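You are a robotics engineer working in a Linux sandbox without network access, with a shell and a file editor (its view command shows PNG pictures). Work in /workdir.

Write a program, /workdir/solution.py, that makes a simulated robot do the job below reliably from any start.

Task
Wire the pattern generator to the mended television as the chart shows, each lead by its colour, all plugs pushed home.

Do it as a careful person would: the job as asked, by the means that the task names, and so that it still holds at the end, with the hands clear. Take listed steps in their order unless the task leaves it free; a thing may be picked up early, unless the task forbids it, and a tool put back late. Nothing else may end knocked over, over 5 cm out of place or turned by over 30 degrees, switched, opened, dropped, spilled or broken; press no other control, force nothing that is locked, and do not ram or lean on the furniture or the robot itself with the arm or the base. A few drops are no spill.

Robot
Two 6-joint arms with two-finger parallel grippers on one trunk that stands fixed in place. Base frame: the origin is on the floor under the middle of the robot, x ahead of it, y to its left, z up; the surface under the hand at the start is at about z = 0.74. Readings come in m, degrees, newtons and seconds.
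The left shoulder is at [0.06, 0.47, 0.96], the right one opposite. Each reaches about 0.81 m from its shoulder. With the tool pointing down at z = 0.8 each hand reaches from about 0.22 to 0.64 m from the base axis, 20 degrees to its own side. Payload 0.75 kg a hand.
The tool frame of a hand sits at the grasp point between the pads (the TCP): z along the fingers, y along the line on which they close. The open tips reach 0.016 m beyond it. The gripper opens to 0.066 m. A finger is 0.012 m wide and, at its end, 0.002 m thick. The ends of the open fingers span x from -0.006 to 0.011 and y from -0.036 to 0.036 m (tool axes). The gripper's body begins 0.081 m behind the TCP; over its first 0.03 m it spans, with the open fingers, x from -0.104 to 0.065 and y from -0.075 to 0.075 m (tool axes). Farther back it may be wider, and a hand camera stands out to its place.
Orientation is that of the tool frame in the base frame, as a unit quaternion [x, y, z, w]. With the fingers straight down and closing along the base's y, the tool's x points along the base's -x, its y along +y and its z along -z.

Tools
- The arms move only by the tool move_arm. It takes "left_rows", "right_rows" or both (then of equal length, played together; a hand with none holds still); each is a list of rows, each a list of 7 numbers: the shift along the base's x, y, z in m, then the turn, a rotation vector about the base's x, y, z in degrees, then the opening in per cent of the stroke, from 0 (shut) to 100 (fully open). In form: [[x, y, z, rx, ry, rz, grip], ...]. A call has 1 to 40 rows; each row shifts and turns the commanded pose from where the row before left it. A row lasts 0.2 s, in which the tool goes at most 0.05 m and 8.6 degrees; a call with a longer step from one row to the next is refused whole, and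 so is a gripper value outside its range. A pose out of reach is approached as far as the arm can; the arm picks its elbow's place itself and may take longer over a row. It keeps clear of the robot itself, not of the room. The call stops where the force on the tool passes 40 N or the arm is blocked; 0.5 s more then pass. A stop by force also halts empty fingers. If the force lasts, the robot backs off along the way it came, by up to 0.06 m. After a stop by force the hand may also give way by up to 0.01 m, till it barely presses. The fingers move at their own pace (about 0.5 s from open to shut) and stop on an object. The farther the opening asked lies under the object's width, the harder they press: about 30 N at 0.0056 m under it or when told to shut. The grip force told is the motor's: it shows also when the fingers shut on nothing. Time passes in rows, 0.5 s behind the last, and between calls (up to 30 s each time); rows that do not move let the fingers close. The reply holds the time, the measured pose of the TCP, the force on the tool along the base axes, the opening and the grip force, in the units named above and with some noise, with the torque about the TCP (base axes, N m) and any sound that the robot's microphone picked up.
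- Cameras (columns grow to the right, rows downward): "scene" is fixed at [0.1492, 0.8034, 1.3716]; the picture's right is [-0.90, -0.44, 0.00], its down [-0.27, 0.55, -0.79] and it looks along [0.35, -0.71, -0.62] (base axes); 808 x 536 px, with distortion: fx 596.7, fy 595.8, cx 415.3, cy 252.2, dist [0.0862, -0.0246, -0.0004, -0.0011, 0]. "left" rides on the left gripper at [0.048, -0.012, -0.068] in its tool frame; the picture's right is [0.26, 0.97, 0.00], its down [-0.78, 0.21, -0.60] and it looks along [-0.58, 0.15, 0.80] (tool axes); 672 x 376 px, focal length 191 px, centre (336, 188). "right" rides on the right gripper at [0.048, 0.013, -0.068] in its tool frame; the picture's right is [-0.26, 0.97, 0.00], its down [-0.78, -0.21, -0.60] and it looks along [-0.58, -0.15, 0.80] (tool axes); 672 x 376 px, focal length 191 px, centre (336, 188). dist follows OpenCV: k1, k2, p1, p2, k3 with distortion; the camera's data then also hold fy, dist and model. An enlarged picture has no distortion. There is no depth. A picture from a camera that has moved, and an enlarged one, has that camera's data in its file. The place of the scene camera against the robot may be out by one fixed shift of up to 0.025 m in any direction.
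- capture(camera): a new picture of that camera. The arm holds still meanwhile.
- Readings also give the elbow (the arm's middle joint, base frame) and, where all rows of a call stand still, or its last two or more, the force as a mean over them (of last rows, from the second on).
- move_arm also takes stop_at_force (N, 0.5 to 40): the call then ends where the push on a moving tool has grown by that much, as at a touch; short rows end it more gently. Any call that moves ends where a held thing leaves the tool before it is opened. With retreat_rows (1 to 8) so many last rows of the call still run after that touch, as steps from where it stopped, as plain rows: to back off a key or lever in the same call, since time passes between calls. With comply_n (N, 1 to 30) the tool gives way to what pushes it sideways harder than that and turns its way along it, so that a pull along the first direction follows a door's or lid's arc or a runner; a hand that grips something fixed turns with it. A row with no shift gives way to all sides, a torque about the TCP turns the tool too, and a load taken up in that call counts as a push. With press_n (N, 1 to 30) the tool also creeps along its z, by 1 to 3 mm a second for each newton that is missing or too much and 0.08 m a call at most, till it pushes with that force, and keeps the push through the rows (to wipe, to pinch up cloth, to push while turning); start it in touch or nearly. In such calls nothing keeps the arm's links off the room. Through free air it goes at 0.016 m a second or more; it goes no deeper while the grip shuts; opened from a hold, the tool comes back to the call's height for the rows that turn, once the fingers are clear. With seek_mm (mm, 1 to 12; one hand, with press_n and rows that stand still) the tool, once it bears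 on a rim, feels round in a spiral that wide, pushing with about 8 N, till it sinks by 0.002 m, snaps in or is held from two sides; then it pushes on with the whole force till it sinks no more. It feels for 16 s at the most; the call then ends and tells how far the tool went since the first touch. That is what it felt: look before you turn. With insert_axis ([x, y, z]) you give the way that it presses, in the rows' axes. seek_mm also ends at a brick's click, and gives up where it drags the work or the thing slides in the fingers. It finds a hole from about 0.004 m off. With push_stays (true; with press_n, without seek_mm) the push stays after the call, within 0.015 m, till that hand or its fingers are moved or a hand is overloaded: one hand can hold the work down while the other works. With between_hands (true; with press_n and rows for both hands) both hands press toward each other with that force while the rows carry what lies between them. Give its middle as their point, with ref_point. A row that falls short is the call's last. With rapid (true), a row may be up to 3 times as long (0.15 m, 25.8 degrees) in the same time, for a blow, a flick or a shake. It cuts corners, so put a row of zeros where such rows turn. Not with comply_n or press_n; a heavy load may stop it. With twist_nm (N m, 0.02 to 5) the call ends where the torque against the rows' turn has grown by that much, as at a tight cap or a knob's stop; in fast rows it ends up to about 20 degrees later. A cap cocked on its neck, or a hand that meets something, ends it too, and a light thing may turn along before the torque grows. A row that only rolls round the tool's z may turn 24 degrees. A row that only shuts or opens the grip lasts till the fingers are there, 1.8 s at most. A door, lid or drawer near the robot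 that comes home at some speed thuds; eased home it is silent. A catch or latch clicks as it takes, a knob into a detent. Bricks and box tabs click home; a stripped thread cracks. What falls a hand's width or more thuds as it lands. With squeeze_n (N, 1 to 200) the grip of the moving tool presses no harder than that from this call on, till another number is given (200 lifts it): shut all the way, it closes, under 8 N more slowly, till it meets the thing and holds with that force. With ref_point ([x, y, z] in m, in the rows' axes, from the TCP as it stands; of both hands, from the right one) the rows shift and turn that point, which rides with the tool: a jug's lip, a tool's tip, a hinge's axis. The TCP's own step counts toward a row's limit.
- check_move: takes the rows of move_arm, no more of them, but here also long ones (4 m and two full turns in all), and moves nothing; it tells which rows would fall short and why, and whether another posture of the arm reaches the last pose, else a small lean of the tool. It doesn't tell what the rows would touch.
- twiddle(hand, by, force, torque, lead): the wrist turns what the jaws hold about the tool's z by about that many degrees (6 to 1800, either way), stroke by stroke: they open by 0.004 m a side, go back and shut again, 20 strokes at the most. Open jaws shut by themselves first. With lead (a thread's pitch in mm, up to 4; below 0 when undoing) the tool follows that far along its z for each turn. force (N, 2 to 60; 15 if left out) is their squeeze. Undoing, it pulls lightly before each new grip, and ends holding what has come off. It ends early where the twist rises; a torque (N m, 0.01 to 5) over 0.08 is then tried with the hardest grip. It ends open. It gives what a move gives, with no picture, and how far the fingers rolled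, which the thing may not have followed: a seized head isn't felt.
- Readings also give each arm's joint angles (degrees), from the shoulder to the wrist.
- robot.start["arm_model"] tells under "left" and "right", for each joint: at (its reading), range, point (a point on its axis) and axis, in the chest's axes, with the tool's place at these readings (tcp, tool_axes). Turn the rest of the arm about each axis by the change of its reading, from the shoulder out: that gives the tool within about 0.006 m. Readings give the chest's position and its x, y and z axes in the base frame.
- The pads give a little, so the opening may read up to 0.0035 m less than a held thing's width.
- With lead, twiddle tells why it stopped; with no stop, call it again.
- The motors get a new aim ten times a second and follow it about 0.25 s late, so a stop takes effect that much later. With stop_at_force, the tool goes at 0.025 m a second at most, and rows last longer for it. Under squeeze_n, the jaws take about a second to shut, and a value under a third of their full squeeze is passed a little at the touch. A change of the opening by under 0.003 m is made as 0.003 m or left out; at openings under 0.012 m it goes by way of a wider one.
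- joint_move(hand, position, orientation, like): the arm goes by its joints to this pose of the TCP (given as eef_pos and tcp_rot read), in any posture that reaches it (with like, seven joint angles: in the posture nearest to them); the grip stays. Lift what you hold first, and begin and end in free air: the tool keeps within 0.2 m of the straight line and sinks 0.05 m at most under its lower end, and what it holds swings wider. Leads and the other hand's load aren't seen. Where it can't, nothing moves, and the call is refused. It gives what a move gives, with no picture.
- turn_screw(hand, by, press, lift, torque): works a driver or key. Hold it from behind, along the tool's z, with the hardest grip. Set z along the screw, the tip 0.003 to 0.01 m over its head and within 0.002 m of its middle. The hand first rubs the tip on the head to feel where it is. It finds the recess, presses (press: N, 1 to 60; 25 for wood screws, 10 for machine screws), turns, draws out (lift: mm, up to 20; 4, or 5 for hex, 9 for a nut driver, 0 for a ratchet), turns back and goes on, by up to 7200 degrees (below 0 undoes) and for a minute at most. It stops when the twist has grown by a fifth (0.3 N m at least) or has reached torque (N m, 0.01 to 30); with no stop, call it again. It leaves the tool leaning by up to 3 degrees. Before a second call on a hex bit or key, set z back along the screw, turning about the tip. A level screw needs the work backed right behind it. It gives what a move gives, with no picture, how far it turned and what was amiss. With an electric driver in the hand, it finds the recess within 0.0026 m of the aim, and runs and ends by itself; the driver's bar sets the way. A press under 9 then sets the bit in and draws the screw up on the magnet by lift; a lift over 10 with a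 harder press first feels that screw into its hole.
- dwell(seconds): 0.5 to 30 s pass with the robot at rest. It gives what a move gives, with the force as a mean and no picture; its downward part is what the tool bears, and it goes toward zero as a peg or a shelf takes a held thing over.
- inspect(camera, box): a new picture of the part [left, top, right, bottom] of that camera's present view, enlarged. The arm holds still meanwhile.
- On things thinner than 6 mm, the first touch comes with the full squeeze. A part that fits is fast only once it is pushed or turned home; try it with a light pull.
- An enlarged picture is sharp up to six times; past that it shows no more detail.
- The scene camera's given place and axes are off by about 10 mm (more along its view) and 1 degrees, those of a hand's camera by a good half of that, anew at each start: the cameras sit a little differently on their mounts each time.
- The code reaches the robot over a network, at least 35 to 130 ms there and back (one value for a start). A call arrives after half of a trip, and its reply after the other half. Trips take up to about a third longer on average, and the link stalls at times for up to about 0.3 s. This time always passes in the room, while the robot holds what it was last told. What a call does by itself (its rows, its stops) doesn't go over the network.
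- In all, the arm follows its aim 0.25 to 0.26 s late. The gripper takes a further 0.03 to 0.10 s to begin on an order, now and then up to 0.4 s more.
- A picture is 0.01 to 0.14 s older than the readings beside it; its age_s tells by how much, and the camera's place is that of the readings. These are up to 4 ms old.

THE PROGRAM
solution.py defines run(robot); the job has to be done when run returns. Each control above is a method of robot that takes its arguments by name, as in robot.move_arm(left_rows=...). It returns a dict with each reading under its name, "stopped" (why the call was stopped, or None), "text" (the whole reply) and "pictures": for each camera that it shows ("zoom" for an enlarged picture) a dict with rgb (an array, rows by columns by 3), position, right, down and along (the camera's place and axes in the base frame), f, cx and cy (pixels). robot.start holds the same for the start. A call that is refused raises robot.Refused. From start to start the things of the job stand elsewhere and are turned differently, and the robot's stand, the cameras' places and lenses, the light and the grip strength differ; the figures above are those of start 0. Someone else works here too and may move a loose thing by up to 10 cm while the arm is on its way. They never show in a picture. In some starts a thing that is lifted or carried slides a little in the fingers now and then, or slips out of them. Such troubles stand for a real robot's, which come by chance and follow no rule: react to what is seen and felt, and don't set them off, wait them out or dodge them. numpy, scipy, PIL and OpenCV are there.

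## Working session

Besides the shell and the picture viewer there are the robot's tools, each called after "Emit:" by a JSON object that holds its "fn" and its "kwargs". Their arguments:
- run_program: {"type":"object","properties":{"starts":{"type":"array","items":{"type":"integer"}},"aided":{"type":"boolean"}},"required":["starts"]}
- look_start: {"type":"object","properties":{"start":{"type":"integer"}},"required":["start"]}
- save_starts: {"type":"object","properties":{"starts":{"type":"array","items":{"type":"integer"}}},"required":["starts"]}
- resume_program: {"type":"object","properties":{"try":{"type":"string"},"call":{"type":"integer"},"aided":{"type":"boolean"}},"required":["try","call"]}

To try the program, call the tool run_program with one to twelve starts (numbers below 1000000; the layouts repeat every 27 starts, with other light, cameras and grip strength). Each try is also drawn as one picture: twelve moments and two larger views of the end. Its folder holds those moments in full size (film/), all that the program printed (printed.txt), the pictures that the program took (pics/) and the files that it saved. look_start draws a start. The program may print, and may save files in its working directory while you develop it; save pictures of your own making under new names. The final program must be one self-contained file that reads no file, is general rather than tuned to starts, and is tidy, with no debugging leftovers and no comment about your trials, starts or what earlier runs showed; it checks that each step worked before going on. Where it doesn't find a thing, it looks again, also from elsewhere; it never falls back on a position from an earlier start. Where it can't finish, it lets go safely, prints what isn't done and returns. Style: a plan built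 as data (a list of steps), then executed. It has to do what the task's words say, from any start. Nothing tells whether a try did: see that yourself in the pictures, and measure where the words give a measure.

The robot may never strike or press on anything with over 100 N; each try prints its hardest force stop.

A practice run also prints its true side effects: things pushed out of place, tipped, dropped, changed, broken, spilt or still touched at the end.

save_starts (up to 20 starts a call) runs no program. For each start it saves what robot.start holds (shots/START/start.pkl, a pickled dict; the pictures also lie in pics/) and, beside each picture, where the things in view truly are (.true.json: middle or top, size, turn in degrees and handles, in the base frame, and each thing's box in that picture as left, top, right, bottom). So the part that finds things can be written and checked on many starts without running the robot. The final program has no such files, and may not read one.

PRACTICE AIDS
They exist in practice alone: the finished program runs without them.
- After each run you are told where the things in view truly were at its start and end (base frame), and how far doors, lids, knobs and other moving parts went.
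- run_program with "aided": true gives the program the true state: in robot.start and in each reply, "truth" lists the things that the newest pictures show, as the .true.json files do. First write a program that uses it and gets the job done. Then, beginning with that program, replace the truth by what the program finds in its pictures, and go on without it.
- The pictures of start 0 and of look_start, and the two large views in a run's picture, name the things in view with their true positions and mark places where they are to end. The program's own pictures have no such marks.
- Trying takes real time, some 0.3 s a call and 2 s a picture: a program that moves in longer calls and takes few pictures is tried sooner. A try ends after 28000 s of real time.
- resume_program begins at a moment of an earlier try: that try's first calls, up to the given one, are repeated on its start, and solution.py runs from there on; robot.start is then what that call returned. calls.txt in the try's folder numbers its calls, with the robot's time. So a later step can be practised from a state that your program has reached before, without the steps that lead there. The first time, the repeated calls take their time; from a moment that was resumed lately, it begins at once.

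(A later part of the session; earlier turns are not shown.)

```bash
cd /workdir/dev && cat v_job.py | head -520
```

```text
# ---------------------------------------------------------------- holds

CABLE = 0.0044
HOVER = 0.07
UP = np.array([0, 0, 1.0])


class Hold:
    """A way to take a lying plug: the fingers' frame in the plug's axes, with the tips this high."""

    def __init__(self, shape, tilt, roll, back, raised=0.0, heading=0):
        at_axis = reaching((-back, 0, 0), heading, tilt, roll)
        tips = grid_of([-TIP_HALF, TIP_HALF], np.array([-1, 1]) * (shape.radius + TIP_THICK), [0])
        bite = (shape.radius - raised + (tips @ at_axis[2, :3]).min()) / -at_axis[2, 2]
        self.frame = at_axis @ frame(origin=(0, 0, bite - TIP_Z))
        self.back, self.raised, self.roll, self.bite = back, raised, roll, bite
        self.up = rot("z", heading) @ rot("x", roll) @ UP
        self.firm = is_firm(shape, inv(self.frame), 0.0029)
        if self.firm:
            self.cost = abs(tilt - 30) / 15 + abs(roll) / 8 + 150 * abs(back - shape.middle - 0.002)
        else:
            self.cost = (10 + 1500 * max(0, 0.0045 - bite) + abs(roll) / 20 + heading / 360
                         + 100 * abs(back - shape.middle))

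    def over(self, plug, height):
        return plug @ frame(origin=height * self.up) @ self.frame


def squared(held):
    """The held plug's frame, turned about its own axis to stand square to the fingers."""
    ahead = held[:3, 0]
    up = unit(np.cross(ahead, [0, -np.sign(ahead[0]), 0]))
    return frame(np.stack([ahead, np.cross(up, ahead), up], 1), held[:3, 3])


def is_firm(shape, held, least_bite=0.0014):
    """Whether a plug that lies so in the fingers can be pushed into a socket."""
    ahead, tip = held[:3, 0], held[:3, 3]
    if ahead[0] < 0.5:
        return False
    back = tip[0] / ahead[0]
    bite = TIP_Z - (tip - back * ahead)[2]
    return bool(19 < np.degrees(np.arcsin(ahead[2])) < 42 and abs(ahead[1]) < 0.12 and bite > least_bite
                and abs(back - shape.middle - 0.001) < 0.009)


def holds_for(shape, raised):
    """All holds that are worth a thought, with the fingertips this far over the plug's underside."""
    backs = shape.middle + np.array([0.002, -0.003, 0.006])
    holds = [Hold(shape, tilt, roll, back, raised)
             for tilt in (30, 25, 35, 21) for roll in (0, 5, -5, 10, -10) for back in backs]
    holds += [Hold(shape, tilt, roll, back, raised, heading)
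              for tilt in (0, 10, 20) for roll in (0, 8, -8, 16, -16, 24, -24, 32, -32)
              for back in shape.middle + np.array([0, -7, 7, -14, -21, 21]) / 1000 for heading in (0, 180)]
    return [hold for hold in holds if hold.bite > 0.0009]


class Plug:
    """A plug, or a place on its cord, that lies on the table, and what was last seen round it."""

    def __init__(self, colour, pose, shape=None, maps=()):
        self.colour, self.shape, self.pose = colour, shape or SHAPES[colour], pose
        self.maps, self.crossed, self.blocked = list(maps), [], []

    @property
    def centre(self):
        return self.shape.centre(self.pose)

    def apart(self, hold):
        """How far the hold is from a lead that lies over the plug, or from where the fingers met one."""
        return min((abs(back - hold.back) for back in [*self.crossed, *self.blocked]), default=1.0)

    def opening_for(self, hold):
        """The widest opening at which the fingers come down on no other lead, or None."""
        radius, widest = self.shape.radius, 0.0045 if abs(hold.roll) < 12 else 0.0033
        if self.apart(hold) < 0.013:
            return None
        above_leads = self.centre[2] - radius + hold.raised > TABLE + CABLE - 0.0012 and self.apart(hold) > 0.025
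        if above_leads or not self.maps:
            return 2 * (radius + widest)
        table, clutter = self.maps[0]
        for spare in (widest, 0.0026):
            across = radius + np.arange(0.0025, spare + 0.0028, 0.001)
            points = grid_of(np.arange(-0.007, 0.0071, 0.002) - hold.back, np.r_[across, -across], [0])
            if View.sample(clutter, table.pixels(apply(self.pose, points))).max() < 0.5:
                return 2 * (radius + spare)
        return None


# ---------------------------------------------------------------- finding plugs

SURVEY = ((0.31, 0.30, 0.19, 0, 24), (0.33, 0.05, 0.19, 0, 24), (0.37, 0.27, 0.19, 0, 25),
          (0.35, 0.10, 0.17, 90, 25), (0.27, 0.14, 0.19, 0, 22), (0.35, 0.30, 0.17, 90, 25),
          (0.39, 0.0, 0.13, 0, 28), (0.39, 0.16, 0.13, 0, 28))


class Lookout(Bench):
    """Keeps track of the plugs that lie on the table."""

    def __init__(self, robot):
        super().__init__(robot)
        self.loose = []

    def use(self, hand):
        self.park(self.other(hand))
        return hand

    def lacking(self, colour):
        return (sum(socket.colour == colour and not socket.filled for socket in self.sockets)
                - sum(plug.colour == colour for plug in self.loose))

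    def table_map(self, hand, view, middle, half):
        return TableMap(view, hand.camera(view), middle, half, self.boxes())

    def fit_lying(self, hand, view, shape, guess, either_way=False):
        """A lying plug's pose, found round the guess, and the quality of the fit."""
        camera = hand.camera(view)
        seen, quality = shape.fit_lying(view, inv(camera) @ guess, either_way)
        dev_log("plugfit", "black" if shape is COAX else "red", seen, quality)  #D
        return shape.lying(camera @ seen), quality

    def confirm(self, hand, colour, guess):
        """Look closely at what seems to be a plug. Gives it, or None."""
        shape = SHAPES[colour]
        view = hand.look(shape.centre(guess)[None], 0.042)
        table = self.table_map(hand, view, shape.centre(guess), (0.08, 0.08))
        near = [pose for _, pose in table.plugs(colour)
                if np.linalg.norm(shape.centre(pose) - shape.centre(guess)) < 0.02]
        pose, quality = self.fit_lying(hand, view, shape, (near or [guess])[0], either_way=True)
        if quality < 0.66 or abs(shape.centre(pose)[2] - TABLE - 0.008) > 0.016:
            return None
        plug = Plug(colour, pose, maps=[(table, table.clutter(colour, pose))])
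        plug.crossed = table.crossings(colour, pose)
        dev_log("clutter", colour, table.image, plug.maps[0][1], plug.crossed)  #D
        return plug

    def survey(self, colours=tuple(SHAPES), near=(0.35, 0.3)):
        """Look over the table from one place after another till all loose plugs are known."""
        posts = [(rank // 2, hand,
                  reaching((x, y if hand.sign > 0 else -0.15 - y, TABLE + z), hand.sign * heading, tilt))
                 for rank, (x, y, z, heading, tilt) in enumerate(SURVEY) for hand in self.hands.values()]
        refuted = []
        for _, hand, post in sorted(posts, key=lambda p: (p[0], np.linalg.norm(p[2][:2, 3] - near))):
            if not any(self.lacking(colour) > 0 for colour in colours):
                return
            self.use(hand).opening = STROKE
            path = self.route(hand, post) if self.can_stand(hand, post, STROKE, 0.012) else None
            if path is None or not hand.follow(path):
                continue
            table = self.table_map(hand, hand.look(), (0.39, post[1, 3]), (0.21, 0.3))
            dev_log("map", table.image, table.seen, table.corner)  #D
            for colour in colours:
                for score, pose in table.plugs(colour):
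                    centre = SHAPES[colour].centre(pose)
                    known = [plug.centre for plug in self.loose if plug.colour == colour]
                    known += [spot for name, spot, best in refuted if name == colour and score < best + 0.05]
                    if (score < 0.68 or self.lacking(colour) <= 0
                            or any(np.linalg.norm(centre - spot) < 0.03 for spot in known)):
                        continue
                    plug = self.confirm(hand, colour, pose)
                    dev_log("survey", colour, score, centre, plug is not None)  #D
                    if plug:
                        self.loose.append(Plug(colour, plug.pose))
                    else:
                        refuted.append((colour, centre, score))

    def look_again(self, hand, plug):
        """Find the plug anew from above, where it is now. True if it is there."""
        twins = [other.centre for other in self.loose if other.colour == plug.colour and other is not plug]
        table = self.table_map(hand, hand.look(), plug.centre, (0.16, 0.16))
        for score, pose in table.plugs(plug.colour)[:3]:
            centre = plug.shape.centre(pose)
            if score > 0.55 and all(np.linalg.norm(centre - twin) > np.linalg.norm(centre - plug.centre)
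                                    for twin in twins):
                found = self.confirm(hand, plug.colour, pose)
                if found:
                    break
        else:
            found = self.confirm(hand, plug.colour, plug.pose)
        if found:
            plug.pose, plug.crossed = found.pose, found.crossed
            plug.maps = found.maps + [(table, table.clutter(plug.colour, plug.pose, shadows=True))]
        return bool(found)

    def forget(self, colour):
        self.loose = [plug for plug in self.loose if plug.colour != colour]

    def plug_for(self, socket):
        """Of a lead's loose ends, the one on the side of the socket's device."""
        ends = [plug for plug in self.loose if plug.colour == socket.colour]
        return max(ends, key=lambda plug: plug.centre[1] * self.hands[socket.device.side].sign, default=None)


# ---------------------------------------------------------------- taking and laying down

class Handler(Lookout):
    """Takes plugs off the table and lays them down again."""

    def __init__(self, robot):
        super().__init__(robot)
        self.holds = {shape: sorted(holds_for(shape, 0) + holds_for(shape, CABLE), key=lambda hold: hold.cost)
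                      for shape in (PHONO, COAX)}
        self.holds[CORD] = sorted((Hold(CORD, tilt, roll, 0, 0, heading) for tilt in (0, 10, 20, 30)
                                   for roll in (0, 10, -10) for heading in (0, 180)), key=lambda hold: hold.cost)

    def clearance(self, hand, poses, width, boxes, start=None):
        """Least room of the arm at these poses, which follow each other, or -1 if out of reach."""
        balls = hand_balls(width)
        least = np.inf
        for pose in poses:
            placed = np.c_[apply(pose, balls[:, :3]), balls[:, 3]]
            least = min(least, room_left(placed, boxes), room_left(placed[:len(BODY_BALLS)], [TABLE_TOP]))
            if least < 0:
                return least
        for pose in poses:
            start = hand.arm.solve(pose, start)
            if start is None:
                return -1
            least = min(least, room_left(arm_balls(hand, start, width)[-4:], boxes))
        return least

    def post(self, hand, socket, aside=0.0):
        """A pose from which this hand's camera faces the socket, or None."""
        inward = aside - 0.3 * socket.device.panel.socket(socket.name)[1, 3]
        for tilt, heading in sorted(grid_of((46, 41, 36, 30), (0, 12, -12, 24, -24)),
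                                    key=lambda way: abs(way[1]) / 2 - way[0]):
            pose = socket.pose @ reaching((-0.095, inward, 0.06), heading, tilt)
            if self.clearance(hand, [pose], 0.026, self.boxes()) > 0.005 and hand.arm.solve(pose)[4] > np.radians(21):
                return pose
        return None

    def seating(self, hand, socket, held, way=((-0.03, 0, 0.006), (-0.04, 0, 0.02))):
        """The turn about the socket's axis at which this hand can plug in, coming this way, or None."""
        shape, boxes = SHAPES[socket.colour], self.boxes(socket)
        for spin in (0, 8, -8, 16, -16, 24, -24, 32, -32):
            poses = [socket.pose @ frame(rot("x", spin), shift) @ inv(held) for shift in ((shape.pin + 0.002, 0, 0), *way)]
            if self.clearance(hand, poses, 0.026, boxes) > 0.005 and hand.arm.solve(poses[0])[2] > np.radians(32):
                return spin if self.post(hand, socket) is not None else None
        return None

    def choose_hold(self, plug, socket, boxes=None):
        """The best (cost, hand, hold, opening) for taking the plug, or None."""
        boxes = self.boxes() if boxes is None else boxes
        best, seats = None, {}
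        for hold in self.holds[plug.shape]:
            if best and hold.cost >= best[0]:
                break
            opening = plug.opening_for(hold)
            if opening is None:
                continue
            for hand in self.hands.values():
                cost = (hold.cost + 0.6 * (hand.side != socket.device.side)
                        + 150 * (2 * plug.shape.radius + 0.009 - opening) + 1100 * max(0, 0.028 - plug.apart(hold)))
                if best and cost >= best[0]:
                    continue
                room = self.clearance(hand, [hold.over(plug.pose, h) for h in (0, 0.025, 0.05, HOVER)], opening, boxes)
                if room < 0.005:
                    continue
                if hold.firm:
                    key = hand, round(hold.frame[2, 0] ** 2 + hold.frame[1, 0] ** 2, 2)
                    if key not in seats:
                        seats[key] = self.seating(hand, socket, squared(inv(hold.frame)))
                    cost += 15 if seats[key] is None else abs(seats[key]) / 30
                cost += 150 * max(0, 0.014 - room)
                if best is None or cost < best[0]:
                    best = cost, hand, hold, opening
        return best

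    def in_hand(self, hand, shape, guess, face=None):
        """Where the plug lies in the fingers, or None where it isn't there."""
        if hand.width < 0.002:
            return None
        view = hand.look(apply(hand.pose @ guess, [(0, 0, 0), (-shape.length, 0, 0)]), 0.009)
        spread = np.array([0.01, 0.002, 0.005, 0.3, 0.1])
        narrow = grid_of(np.arange(-4, 4.1, 2) / 1000, [-0.001, 0, 0.001], [-0.002, 0, 0.002],
                         np.radians([-5, 0, 5]), np.radians([-3, 0, 3]))
        wide = grid_of(np.arange(-16, 16.1, 2) / 1000, [0], [-0.004, 0, 0.004], np.radians(np.arange(-40, 41, 8)),
                       np.radians([-5, 0, 5]))
        best = None
        for tries in (narrow, wide):
            fit = shape.fit(view, inv(hand.mount) @ guess, spread, tries, face)
            best = fit if best is None or fit[1] > best[1] else best
            if best[1] > 0.78:
                break
        dev_log("plugfit", "black" if shape is COAX else "red", *best)  #D
        return squared(hand.mount @ best[0]) if best[1] > 0.58 else None

    @staticmethod
    def hovers(hand, goal):
        way = gap(hand.pose, goal)
        return np.linalg.norm(way[:3]) < 0.03 and np.linalg.norm(way[3:]) < 0.7

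    def get_over(self, plug, socket):
        """Bring a hand over the plug and see it from there. Gives the hand, hold and opening, or None."""
        plug.maps, plug.crossed = [], []
        for looks in range(5):
            choice = self.choose_hold(plug, socket)
            if choice is None:
                return None
            _, hand, hold, opening = choice
            goal = hold.over(plug.pose, HOVER)
            if looks and self.hovers(hand, goal):
                break
            self.use(hand).opening = 0.05
            self.go(hand, goal, margin=0.01)
            if looks < 4 and not self.look_again(hand, plug):
                self.forget(plug.colour)
                raise Trouble("its plug is no longer where it was seen")
        return hand, hold, opening

    def lower(self, hand, plug, hold, opening):
        """Bring the open fingers down on both sides of the plug. Gives the way they came."""
        hand.opening = opening
        hand.slide(hold.over(plug.pose, HOVER - 0.015))
        hand.slide(hold.over(plug.pose, 0.026), 0.015)
        if plug.shape is not CORD:
            pose, quality = self.fit_lying(hand, hand.look(plug.centre[None], 0.04), plug.shape, plug.pose)
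            if quality < 0.6 or np.linalg.norm(plug.shape.centre(pose) - plug.centre) > 0.012:
                raise Trouble("its plug has gone from under the hand")
            plug.pose = pose
        pose, down = plug.pose, -plug.pose[:3, :3] @ hold.up
        tips, spare = np.array([0, 0, TIP_Z]), opening / 2 - plug.shape.radius

        def off():
            return apply(hand.pose, tips) - apply(hold.over(pose, 0), tips)

        def sink(height, gain=0.4):
            if not hand.creep(hold.over(pose, height), tips, down, gain):
                raise Trouble("the hand met something on its way down")

        for height, gain in ((0.02, 1), (0.016, 0.6), (0.012, 0.5), (0.011, 0.5), (0.0105, 0.5)):
            sink(height, gain)
            if height < 0.015 and abs(off() @ hand.pose[:3, 1]) < 0.35 * spare:
                break
        lowest = -0.002 if hold.raised == 0 and plug.centre[2] < TABLE + plug.shape.radius + 0.002 else 0.0
        sink(0.006)
        hand.strain = np.zeros(6)
        for _ in range(8):
            height = -off() @ down
            if height < lowest + 0.0006 or hand.force[2] > 7.5 or hand.held_back(tips, down) > 0.004:
                break
            sink(max(lowest, height - (0.003 if height > 0.004 else 0.0015)))
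        dev_log("down", -off() @ down, gap(hold.over(pose, 0), hand.pose), hand.force)  #D
        if -off() @ down > max(hold.bite, 0.0015) + 0.002:
            plug.blocked.append(hold.back)
            raise Trouble("the fingers don't get down beside its plug")
        if hand.force[2] > 11:
            hand.relax()
        return down

    def slip_out(self, hand, plug, hold):
        """Draw a held plug lengthwise from under a lead that lies over it."""
        if len(plug.crossed):
            ahead = np.mean(plug.crossed) < hold.back
            way = -max(plug.crossed) - 0.02 if ahead else plug.shape.length + 0.015 - min(plug.crossed)
            goal = moved_by(hand.pose, way * plug.pose[:3, 0])
            if self.clearance(hand, [goal], 0.012, self.boxes()) > 0.004:
                hand.slide(goal, 0.008)
                plug.pose = moved_by(plug.pose, way * plug.pose[:3, 0])

    def take(self, hand, plug, hold, opening):
        """Take the plug and lift it. Gives its pose in the fingers."""
        try:
            down = self.lower(hand, plug, hold, opening)
            hand.grip(0)
            width = hand.width  #D
            hand.slide(moved_by(hand.pose, -0.012 * down), 0.006)
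            self.slip_out(hand, plug, hold)
            hand.slide(moved_by(hand.pose, -0.035 * down), 0.012)
            held = self.in_hand(hand, plug.shape, inv(hold.frame))
            dev_log("taken", width, hand.width, held)  #D
            if held is None:
                hand.slide(hold.over(plug.pose, 0.004), 0.01)
                plug.blocked.append(hold.back)
                raise Trouble("its plug didn't come with the fingers")
            return held
        except Trouble:
            hand.grip(opening)
            hand.slide(hold.over(plug.pose, HOVER), 0.015)
            raise

    def strain_on(self, colour, point):
        """By how much a lead that is plugged in at its other end would be drawn taut at this point."""
        return sum(max(0, np.linalg.norm(point - socket.pose[:3, 3]) - 0.48)
                   for socket in self.sockets if socket.colour == colour and socket.filled)

    def spots(self, plug, spin):
        """Poses near the plug's own, turned by so much, the clearest of other leads first."""
        shape, spots = plug.shape, []
        body = grid_of(np.arange(-shape.length, 0.001, 0.003), np.arange(-0.024, 0.0241, 0.002), [0])
        weight = np.where(np.abs(body[:, 0] + shape.middle) < 0.014, 1, 0.3) * ramp(-abs(body[:, 1]), -0.028, -0.014)
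        turned = frame(rot("z", spin), (-shape.length, 0, 0)) @ frame(origin=(shape.length, 0, 0))
        for along, across in grid_of(np.arange(-0.07, 0.021, 0.01), np.arange(-0.13, 0.131, 0.005)):
            pose = plug.pose @ frame(origin=(along, across, 0)) @ turned
            pose[2, 3] = TABLE + shape.radius
            mess, seen = np.max([[View.sample(layer, table.pixels(apply(pose, body))) for layer in (clutter, table.seen)]
                                 for table, clutter in plug.maps], 0)
            mess *= weight
            if shape.centre(pose)[0] > 0.27:
                spots.append((np.hypot(0.7 * along, across) + 0.1 * mess.max() + 0.4 * mess.mean()
                              + 0.06 * (1 - seen.mean()) + 3 * self.strain_on(plug.colour, pose[:3, 3]), pose))
        return [pose for _, pose in sorted(spots, key=lambda spot: spot[0])]

    def free_spot(self, plug, socket, hand, hold):
        """A place near the plug's own, clear of the other leads, where it can be taken firmly."""
        crowded = self.boxes() + [other.box() for other in self.sockets if other is not socket]
        firm = [Hold(plug.shape, tilt, 0, plug.shape.middle + 0.002) for tilt in (30, 25, 21)]
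        takers = [(taker, later) for later in firm for taker in self.hands.values()
                  if self.seating(taker, socket, squared(inv(later.frame))) is not None][:2]
        for spin in (0, 35, -35, 70, -70, 110, -110):
            for pose in self.spots(plug, spin)[:250]:
                if (any(self.clearance(taker, [later.over(pose, h) for h in (0, 0.04)], 0.024, crowded) > 0.018
                        for taker, later in takers)
                        and self.clearance(hand, [hold.over(pose, h) for h in (0, 0.025, 0.05)], 0.024,
                                           self.boxes()) > 0.006):
                    return pose
        return plug.pose

    def lay_down(self, hand, plug, hold, held, spot):
        shape = plug.shape
        goal = hold.over(spot, 0)
        balls = shape.balls(goal @ held)
        goal = moved_by(goal, UP * max(0, TABLE - (balls[:, 2] - balls[:, 3]).min() - 0.001))
        up = spot[:3, :3] @ hold.up
        self.go(hand, moved_by(goal, 0.045 * up), shape.balls(held), margin=0.008)
        for height in (0.02, 0.007, 0.002):
            hand.slide(moved_by(goal, height * up), 0.008)
        hand.grip(2 * shape.radius + 0.008)
        plug.pose, plug.blocked = shape.lying(hand.pose @ held), []
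        plug.pose[2, 3] = TABLE + shape.radius
        hand.slide(moved_by(hand.pose, 0.055 * up), 0.012)

    def get_over_cord(self, plug, socket):
        """Bring a hand over a free stretch of the plug's cord. Gives that, the hand, hold and opening."""
        posts = [(hand, reaching(plug.centre + (back, 0, 0.12), hand.sign * heading, 25))
                 for back in (-0.03, -0.07, -0.11) for heading in (0, 45, 90) for hand in self.hands.values()]
        hand, goal = next((post for post in posts if self.clearance(post[0], post[1:], STROKE, self.boxes()) > 0.01),
                          posts[-1])
        for looks in range(5):
            self.use(hand).opening = 0.05 if looks else STROKE
            self.go(hand, goal, margin=0.01)
            table = self.table_map(hand, hand.look(), plug.centre, (0.24, 0.24))
            poses, others = table.cord(plug.colour, plug.pose)
            dev_log("cord", table.image, others, [table.pixels(pose[:3, 3]) for pose in poses])  #D
            choices = []
            for count, pose in enumerate(poses[2:-1]):
                cord = Plug(plug.colour, pose, CORD, [(table, others)])
                if table.paint(plug.colour, pose, [-0.006, -0.003, 0, 0.003, 0.006], [0]).min() > 0.5:
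                    choice = self.choose_hold(cord, socket)
                    if choice:
                        away = np.linalg.norm(pose[:2, 3] - goal[:2, 3]) * bool(looks)
                        choices.append((choice[0] + 0.25 * count + 100 * away, cord, *choice[1:]))
            if choices:
                _, cord, hand, hold, opening = min(choices, key=lambda choice: choice[0])
                goal = hold.over(cord.pose, HOVER)
                if looks and self.hovers(hand, goal):
                    return cord, hand, hold, opening
            else:
                hand, goal = next((post for post in posts[3 * looks + 3:] + posts
                                   if self.clearance(post[0], post[1:], STROKE, self.boxes()) > 0.01), posts[-1])
        raise Trouble("neither its plug nor its cord can be got at")

    def tow(self, plug, socket):
        """Draw a plug that the fingers can't get at into the open, by its cord."""
        self.forget(plug.colour)
        cord, hand, hold, opening = self.get_over_cord(plug, socket)
        mouths = np.array([other.pose[:2, 3] for other in self.sockets])
        ends = [cord.pose @ frame(rot("z", spin)) @ frame(rot("z", -spin), (-way, 0, 0))
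                for spin in range(-80, 81, 20) for way in (0.07, 0.1, 0.13)]
        ends = [end for end in ends if end[0, 3] > 0.25 and self.clearance(
            hand, [hold.over(end, height) for height in (0.004, HOVER)], 0.02, self.boxes()) > 0.006]
        if not ends:
            raise Trouble("there is no room to draw its plug into the open")
        end = max(ends, key=lambda end: np.linalg.norm(mouths - end[:2, 3], axis=1).min()
                  + 0.3 * np.linalg.norm(end[:3, 3] - plug.centre) - 3 * self.strain_on(plug.colour, end[:3, 3]))
        try:
            self.lower(hand, cord, hold, opening)
            hand.grip(0)
            dev_log("say", "cord", hand.width, cord.centre, end[:3, 3])  #D
            if not 0.0008 < hand.width < 0.0055:
                raise Trouble("the fingers haven't got its cord alone")
            for pose, height in ((cord.pose, 0.02), (end, 0.02), (end, 0.006)):
                hand.slide(hold.over(pose, height), 0.01)
        finally:
            hand.grip(opening)
            hand.slide(moved_by(hand.pose, 0.05 * UP), 0.012)


# ---------------------------------------------------------------- plugging in

def tip_at(socket, hand, held):
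    """The held plug's tip in the socket's axes."""
    return apply(inv(socket.pose) @ hand.pose, held[:3, 3])


def snapped(hand):
    return "snap" in hand.heard or "click" in hand.heard


class Job(Handler):
    """Plugs the leads in and makes sure of them."""

    def see_device(self, hand, device, spread):
        """Set the device's place to what this hand sees now. Gives the panel in the camera's axes."""
        sighted = self.sight(hand, device, spread)
        if sighted:
            device.pose = hand.camera() @ sighted[1]
            if spread != "close":
                device.pose = levelled(device.pose)
        return sighted and sighted[1]

    def face(self, hand, socket, extra=(), aside=0.0):
        """Bring the hand before the socket and see the panel. Gives it in the camera's axes."""
        device = socket.device
        for _ in range(3):
            before = device.pose = levelled(device.pose)
            post = self.post(hand, socket, aside)
            post = self.post(hand, socket) if post is None else post
            if post is None:
                raise Trouble(f"the {hand.side} hand can't get before the socket")
```

```bash
cd /workdir/dev && sed -n 520,800p v_job.py; cat v_run.py
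```

```text
                raise Trouble(f"the {hand.side} hand can't get before the socket")
            self.go(hand, post, extra, margin=0.01)
            panel = self.see_device(hand, device, "near")
            panel = self.see_device(hand, device, "far") if panel is None else panel
            if panel is None:
                self.find(hand, device)
            elif np.linalg.norm(gap(before, device.pose)[:3]) < 0.025:
                return panel
        raise Trouble(f"the {device.name}'s panel isn't to be made out")

    def measure(self, hand, socket, held, strict=True):
        """Look at the panel and the held plug. Gives the plug's pose in the fingers."""
        panel = self.see_device(hand, socket.device, "close")
        if panel is None and strict:
            raise Trouble("the socket isn't to be made out")
        held = self.in_hand(hand, SHAPES[socket.colour], held, panel)
        if held is None:
            raise Trouble("its plug has slipped in the fingers")
        dev_log("measure", inv(socket.pose) @ hand.pose @ held, held)  #D
        return held

    def enter(self, hand, socket, held, spin):
        """Lead the held plug's pin into the socket. Gives its pose in the fingers; sets the depth."""
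        shape = SHAPES[socket.colour]

        def goal(depth, up=0.0):
            return socket.pose @ frame(rot("x", spin), (depth, 0, up)) @ inv(held)

        def depth():
            return tip_at(socket, hand, held)[0]

        def advance(step, gain=0.4):
            if not hand.creep(goal(depth() + step), held[:3, 3], socket.pose[:3, 0], gain):
                raise Trouble("the hand was stopped before the socket")
            dev_log("advance", step, tip_at(socket, hand, held), hand.force @ socket.pose[:3, :3])  #D

        def lean(forces, until, feeling=0.0):
            for force in hand.push(goal(0), held[:3, 3], socket.pose[:3, 0], forces, feeling):
                dev_log("push", force, tip_at(socket, hand, held), hand.heard, np.round(hand.force @ socket.pose[:3, :3]), np.degrees(gap(goal(0), hand.pose)[3:]).round(1))  #D
                if snapped(hand) or depth() > until or np.linalg.norm(tip_at(socket, hand, held)[1:]) > 0.003:
                    break

        self.face(hand, socket, shape.balls(held))
        hand.slide(goal(-0.04, 0.02), 0.015)
        for _ in range(4):
            hand.slide(goal(-0.026, 0.002), 0.01)
            held = self.measure(hand, socket, held, strict=False)
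            if not is_firm(shape, held):
                break
            advance(max(0.003, -0.018 - depth()), 1)
            for _ in range(3):
                advance(np.clip(-0.007 - depth(), 0.002, 0.004))
            held = self.measure(hand, socket, held)
            hand.strain, hand.heard = np.zeros(6), ""
            for _ in range(8):
                if depth() > 0.002 or hand.held_back(held[:3, 3], socket.pose[:3, 0]) > 0.0025 and depth() > -0.001:
                    break
                advance(0.0028 if depth() < -0.0005 else 0.002)
            if -0.001 < depth() < 0.003:
                lean((3, 4, 5), 0.003, feeling=2.0)
            if depth() > 0.003:
                lean((6, 9, 12), shape.pin + 0.001)
            hand.relax()
            if not snapped(hand):
                held = self.measure(hand, socket, held)
            if snapped(hand) or depth() > 0.003 and np.linalg.norm(tip_at(socket, hand, held)[1:]) < 0.003:
                socket.depth, socket.snapped = min(depth(), shape.pin), snapped(hand)
                break
            self.draw_back(hand, socket, held)
        return held

    def draw_back(self, hand, socket, held):
        """Take the held plug straight away from the panel."""
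        axes = socket.pose[:3, :3]
        depth = tip_at(socket, hand, held)[0]
        if depth > -0.03:
            hand.slide(moved_by(hand.pose, axes @ [min(-0.004, -0.008 - depth), 0, 0]), 0.005)
            hand.slide(moved_by(hand.pose, axes @ [-0.034 - tip_at(socket, hand, held)[0], 0, 0.006]), 0.01)

    def let_go(self, hand, socket):
        hand.grip(0.025)
        hand.slide(moved_by(hand.pose, hand.pose[:3, :3] @ [0, 0, -0.028]), 0.008)

    def check(self, socket):
        """See whether a plug is in the socket, and how far."""
        hand = self.viewer(socket)
        shape, collar = SHAPES[socket.colour], SHAPES[socket.colour].parts[1, 0]
        tries = grid_of(np.arange(-12, 1.1, 1) / 1000, [-0.001, 0, 0.001], [-0.002, 0, 0.001],
                        np.radians([-5, 0]), [0])
        self.use(hand).opening = 0.025
        socket.home = False
        for aside in (0, 0.04 * hand.sign, -0.03 * hand.sign):
            panel = self.face(hand, socket, aside=aside)
            mouth = panel @ socket.device.panel.socket(socket.name)
            view = hand.look(apply(hand.camera() @ mouth, [(0, 0, 0), (-shape.length, 0, 0)]), 0.012)
            seen, quality = shape.fit(view, mouth @ frame(origin=(shape.pin, 0, 0)),
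                                      np.array([0.01, 0.002, 0.002, 0.1, 0.1]), tries, panel)
            dev_log("plugfit", "black" if shape is COAX else "red", seen, quality)  #D
            eye, point = inv(mouth)[:3, 3], apply(inv(mouth) @ seen, (-collar, 0, 0))
            on_axis = eye + (point - eye) * eye[2] / (eye[2] - point[2])
            dev_log("say", "check", round(quality, 2), (1000 * (on_axis + [collar, 0, 0])).round(1), (1000 * point[2]).round(1), socket.snapped)  #D
            if quality > 0.6 and abs(point[2]) < 0.005 and abs(on_axis[1]) < 0.003:
                socket.depth = on_axis[0] + collar
                socket.snapped &= socket.depth > shape.pin - 0.003
                socket.home = socket.snapped
                return
        socket.depth, socket.snapped = None, False

    def press_home(self, socket):
        """Take the plug that sticks in the socket behind its shoulder, and push till it snaps home."""
        hand, shape, axis = self.viewer(socket), SHAPES[socket.colour], socket.pose[:3, 0]
        for tilt in (30, 24, 18, 36):
            held = inv(reaching((0.0005 - shape.length, 0, 0), 0, tilt) @ frame(origin=(0, 0, 0.0065 - TIP_Z)))
            spin = self.seating(hand, socket, held, [(socket.depth, 0, 0), (socket.depth - 0.014, 0, 0.026)])
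            if spin is not None:
                break
        else:
            raise Trouble("the hand has no room to push its plug home")
        point = apply(held, (-shape.length, 0, 0))

        def goal(up=0.0):
            return socket.pose @ frame(rot("x", spin), (socket.depth, 0, 0)) @ frame(origin=(0, 0, up)) @ inv(held)

        hand.opening, hand.heard = 0.024, ""
        hand.slide(moved_by(goal(0.026), -0.004 * axis), 0.015)
        self.see_device(hand, socket.device, "close")
        for up, gain in ((0.016, 1), (0.007, 0.6), (0.002, 0.5), (0, 0.5)):
            hand.creep(goal(up), point, -socket.pose[:3, 2], gain)
        force, lacking = 0, shape.pin - socket.depth
        try:
            hand.grip(0)
            dev_log("say", "regrip", hand.width, (1000 * apply(inv(goal()) @ hand.pose, point) - 1000 * point).round(1))  #D
            if hand.width > 0.002 and not snapped(hand):
                inward = rot("z", -80 * socket.device.panel.socket(socket.name)[1, 3])
                most = socket.device.bears if hand.width > 0.004 else 15
                for force, made in hand.work_in(point, socket.pose[:3, :3] @ inward, most):
                    dev_log("push", force, tip_at(socket, hand, held), hand.heard, np.round(hand.force @ socket.pose[:3, :3]), np.degrees(gap(goal(), hand.pose)[3:]).round(1), hand.width)  #D
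                    if snapped(hand) or made[0] > max(lacking, 0) + 0.003 or abs(made[1]) > 0.0035:
                        break
                print(force, end="")  #D
                hand.relax()
        finally:
            self.let_go(hand, socket)
        socket.snapped = snapped(hand) or force >= 19 and lacking < 0.0012

    def viewer(self, socket):
        """The hand that sees to a socket: the one that filled it, else one that can face it."""
        hand = self.hands[socket.device.side]
        return socket.hand or (hand if self.post(hand, socket) is not None else self.other(hand))

    def fetch(self, socket, aside=False):
        """Take the socket's plug off the table. It ends in the socket, or in a better place."""
        if self.lacking(socket.colour) > 0:
            self.survey([socket.colour], socket.pose[:2, 3])
        plug = self.plug_for(socket)
        if plug is None:
            self.check(socket)
            if socket.filled:
                return
            raise Trouble("its plug isn't to be found")
        choice = self.get_over(plug, socket)
        if choice is None:
            print("tow;", end=" ")  #D
            return self.tow(plug, socket)
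        hand, hold, opening = choice
        dev_log("hold", str(socket), hand.side, hold.__dict__, opening, aside)  #D
        print(socket.colour[0] + socket.device.name[0] + hand.side[0], round(hold.cost, 1), end=" ")  #D
        held = self.take(hand, plug, hold, opening)
        try:
            if not aside and hand.width < 2 * plug.shape.radius and is_firm(plug.shape, held):
                spin = self.seating(hand, socket, held)
                held = held if spin is None else self.enter(hand, socket, held, spin)
        finally:
            if socket.filled:
                socket.hand = hand
                self.loose.remove(plug)
                self.let_go(hand, socket)
            else:
                self.put_back(hand, socket, plug, hold, held)

    def put_back(self, hand, socket, plug, hold, held):
        """Lay a plug that can't be plugged in as it is held on the table."""
        try:
            if np.linalg.norm(tip_at(socket, hand, held)[1:]) < 0.015:
                self.draw_back(hand, socket, held)
            if hand.width > 0.002:
                self.lay_down(hand, plug, hold, held, self.free_spot(plug, socket, hand, hold))
                print("laid;", end=" ")  #D
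                return
        except Trouble:
            hand.slide(moved_by(hand.pose, UP * (TABLE + 0.025 - hand.pose[2, 3])), 0.008)
        self.loose.remove(plug)
        hand.grip(0.025)
        hand.slide(moved_by(hand.pose, UP * max(0.01, TABLE + 0.1 - hand.pose[2, 3])), 0.012)

    def put_aside(self, socket):
        """Lay the socket's plug where no other plug will be in the way of taking it."""
        self.fetch(socket, aside=True)

    def heed_pops(self):
        """After the sound of a plug coming out, see which one it was."""
        if any(hand.popped for hand in self.hands.values()):
            for hand in self.hands.values():
                hand.popped = False
            for socket in [socket for socket in self.sockets if socket.home]:
                self.check(socket)
                if not socket.home:
                    raise Trouble(f"{socket} has been pulled out")

    def connect(self, socket):
        """Bring the socket's plug into it and home."""
        for _ in range(4):
            if not socket.filled:
                self.heed_pops()
                self.fetch(socket)
        if not socket.filled:
            raise Trouble("its plug hasn't gone into the socket")
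        self.check(socket)
        for _ in range(3):
            if socket.filled and not socket.home:
                print("p", end="")  #D
                self.press_home(socket)
                self.check(socket)
        if not socket.home:
            raise Trouble("its plug doesn't go home" if socket.filled else "its plug has come out again")
        print(" in;", end=" ")  #D

    def verify(self, socket):
        """See that a plug which was pushed home is still there."""
        self.check(socket)
        if not socket.home:
            raise Trouble("its plug has come loose")

    def order(self, sockets):
        """The sockets in the order of work, each with whether its plug is only to be put aside.

        Plugs that lie close to the sockets go first, before other plugs and leads hang over them.
        """
        mouths = np.array([socket.pose[:2, 3] for socket in self.sockets])
        plugs = {socket: Plug(socket.colour, self.plug_for(socket).pose)
                 for socket in sockets if not socket.filled and self.plug_for(socket)}
        done, efforts, turns = [], {}, []

        def nearness(socket):
            if socket not in plugs:
                return 0.0 if socket.filled else 1.0
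            own = np.linalg.norm(socket.pose[:2, 3] - plugs[socket].centre[:2])
            return np.linalg.norm(mouths - plugs[socket].centre[:2], axis=1).min() + 0.1 * own

        def effort(socket, taken):
            close = frozenset(other for other in taken if other is not socket
                              and np.linalg.norm(plugs[socket].centre[:2] - other.pose[:2, 3]) < 0.17)
            if (socket, close) not in efforts:
                choice = self.choose_hold(plugs[socket], socket, self.boxes() + [other.box() for other in close])
                efforts[socket, close] = choice[0] if choice else np.inf
            return efforts[socket, close]

        def hinders(socket):
            return any(effort(other, done + [socket]) > effort(other, done) + 2 for other in plugs)

        waiting = sorted(sockets, key=lambda socket: (socket.setbacks, nearness(socket)))
        while waiting:
            socket = next((socket for socket in waiting if not hinders(socket)), None)
            if socket is None:
                socket = min(plugs, key=nearness)
                turns.append((socket, True))
            else:
                turns.append((socket, False))
                waiting.remove(socket)
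                done.append(socket)
            plugs.pop(socket, None)
        return turns

    def withdraw(self, hand):
        """Open the hand and take it well away from the work."""
        hand.opening = max(hand.opening, 0.03)
        try:
            self.park(hand)
        except Trouble:
            hand.slide(moved_by(hand.pose, (-0.03, 0, max(0.02, TABLE + 0.16 - hand.pose[2, 3]))), 0.015)
            self.park(hand)
# ---------------------------------------------------------------- the plan

Step = namedtuple("Step", "aim action subject")
MOST_SETBACKS = 5


def preparation(job):
    hands, devices = job.hands.values(), job.devices.values()
    return ([Step(f"calibrate the {hand.side} camera", job.learn_mount, hand) for hand in hands]
            + [Step(f"find the {device.name}", job.locate, device) for device in devices]
            + [Step(f"calibrate the {hand.side} arm", job.learn_arm, hand) for hand in hands]
            + [Step("look for the plugs", job.survey, tuple(SHAPES))])


def wiring(job):
    """The steps that are still to do, as things stand."""
    sockets = [socket for socket in job.sockets if socket.setbacks < MOST_SETBACKS]
    steps = [Step(f"make room for {socket}", job.put_aside, socket) if aside
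             else Step(f"connect {socket}", job.connect, socket)
             for socket, aside in job.order([socket for socket in sockets if not socket.home])]
    sockets.sort(key=lambda socket: socket.device.name)
    return steps + [Step(f"confirm {socket}", job.verify, socket) for socket in sockets]


def leaving(job):
    return [Step(f"withdraw the {hand.side} hand", job.withdraw, hand) for hand in job.hands.values()]


def execute(robot, steps, tries=1):
    """Do the steps in their order. Gives the first that doesn't work out, or None."""
    for step in steps:
        for _ in range(tries):
            try:
                step.action(step.subject)
                break
            except (Trouble, robot.Refused) as trouble:
                dev_log("trouble", str(trouble))  #D
                print(f"Could not {step.aim}: {trouble}.")
        else:
            return step
    return None


def run(robot):
    job = Job(robot)
    if execute(robot, preparation(job), tries=3) is None:
        print("found", len(job.loose))  #D
        while failed := execute(robot, wiring(job)):
            failed.subject.setbacks += 1
    for step in leaving(job):
        execute(robot, [step], tries=2)
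    undone = [str(socket) for socket in job.sockets if not socket.home]
    print("Not done: " + "; ".join(undone) + "." if undone else "All eight plugs are home, as the chart shows.")
```

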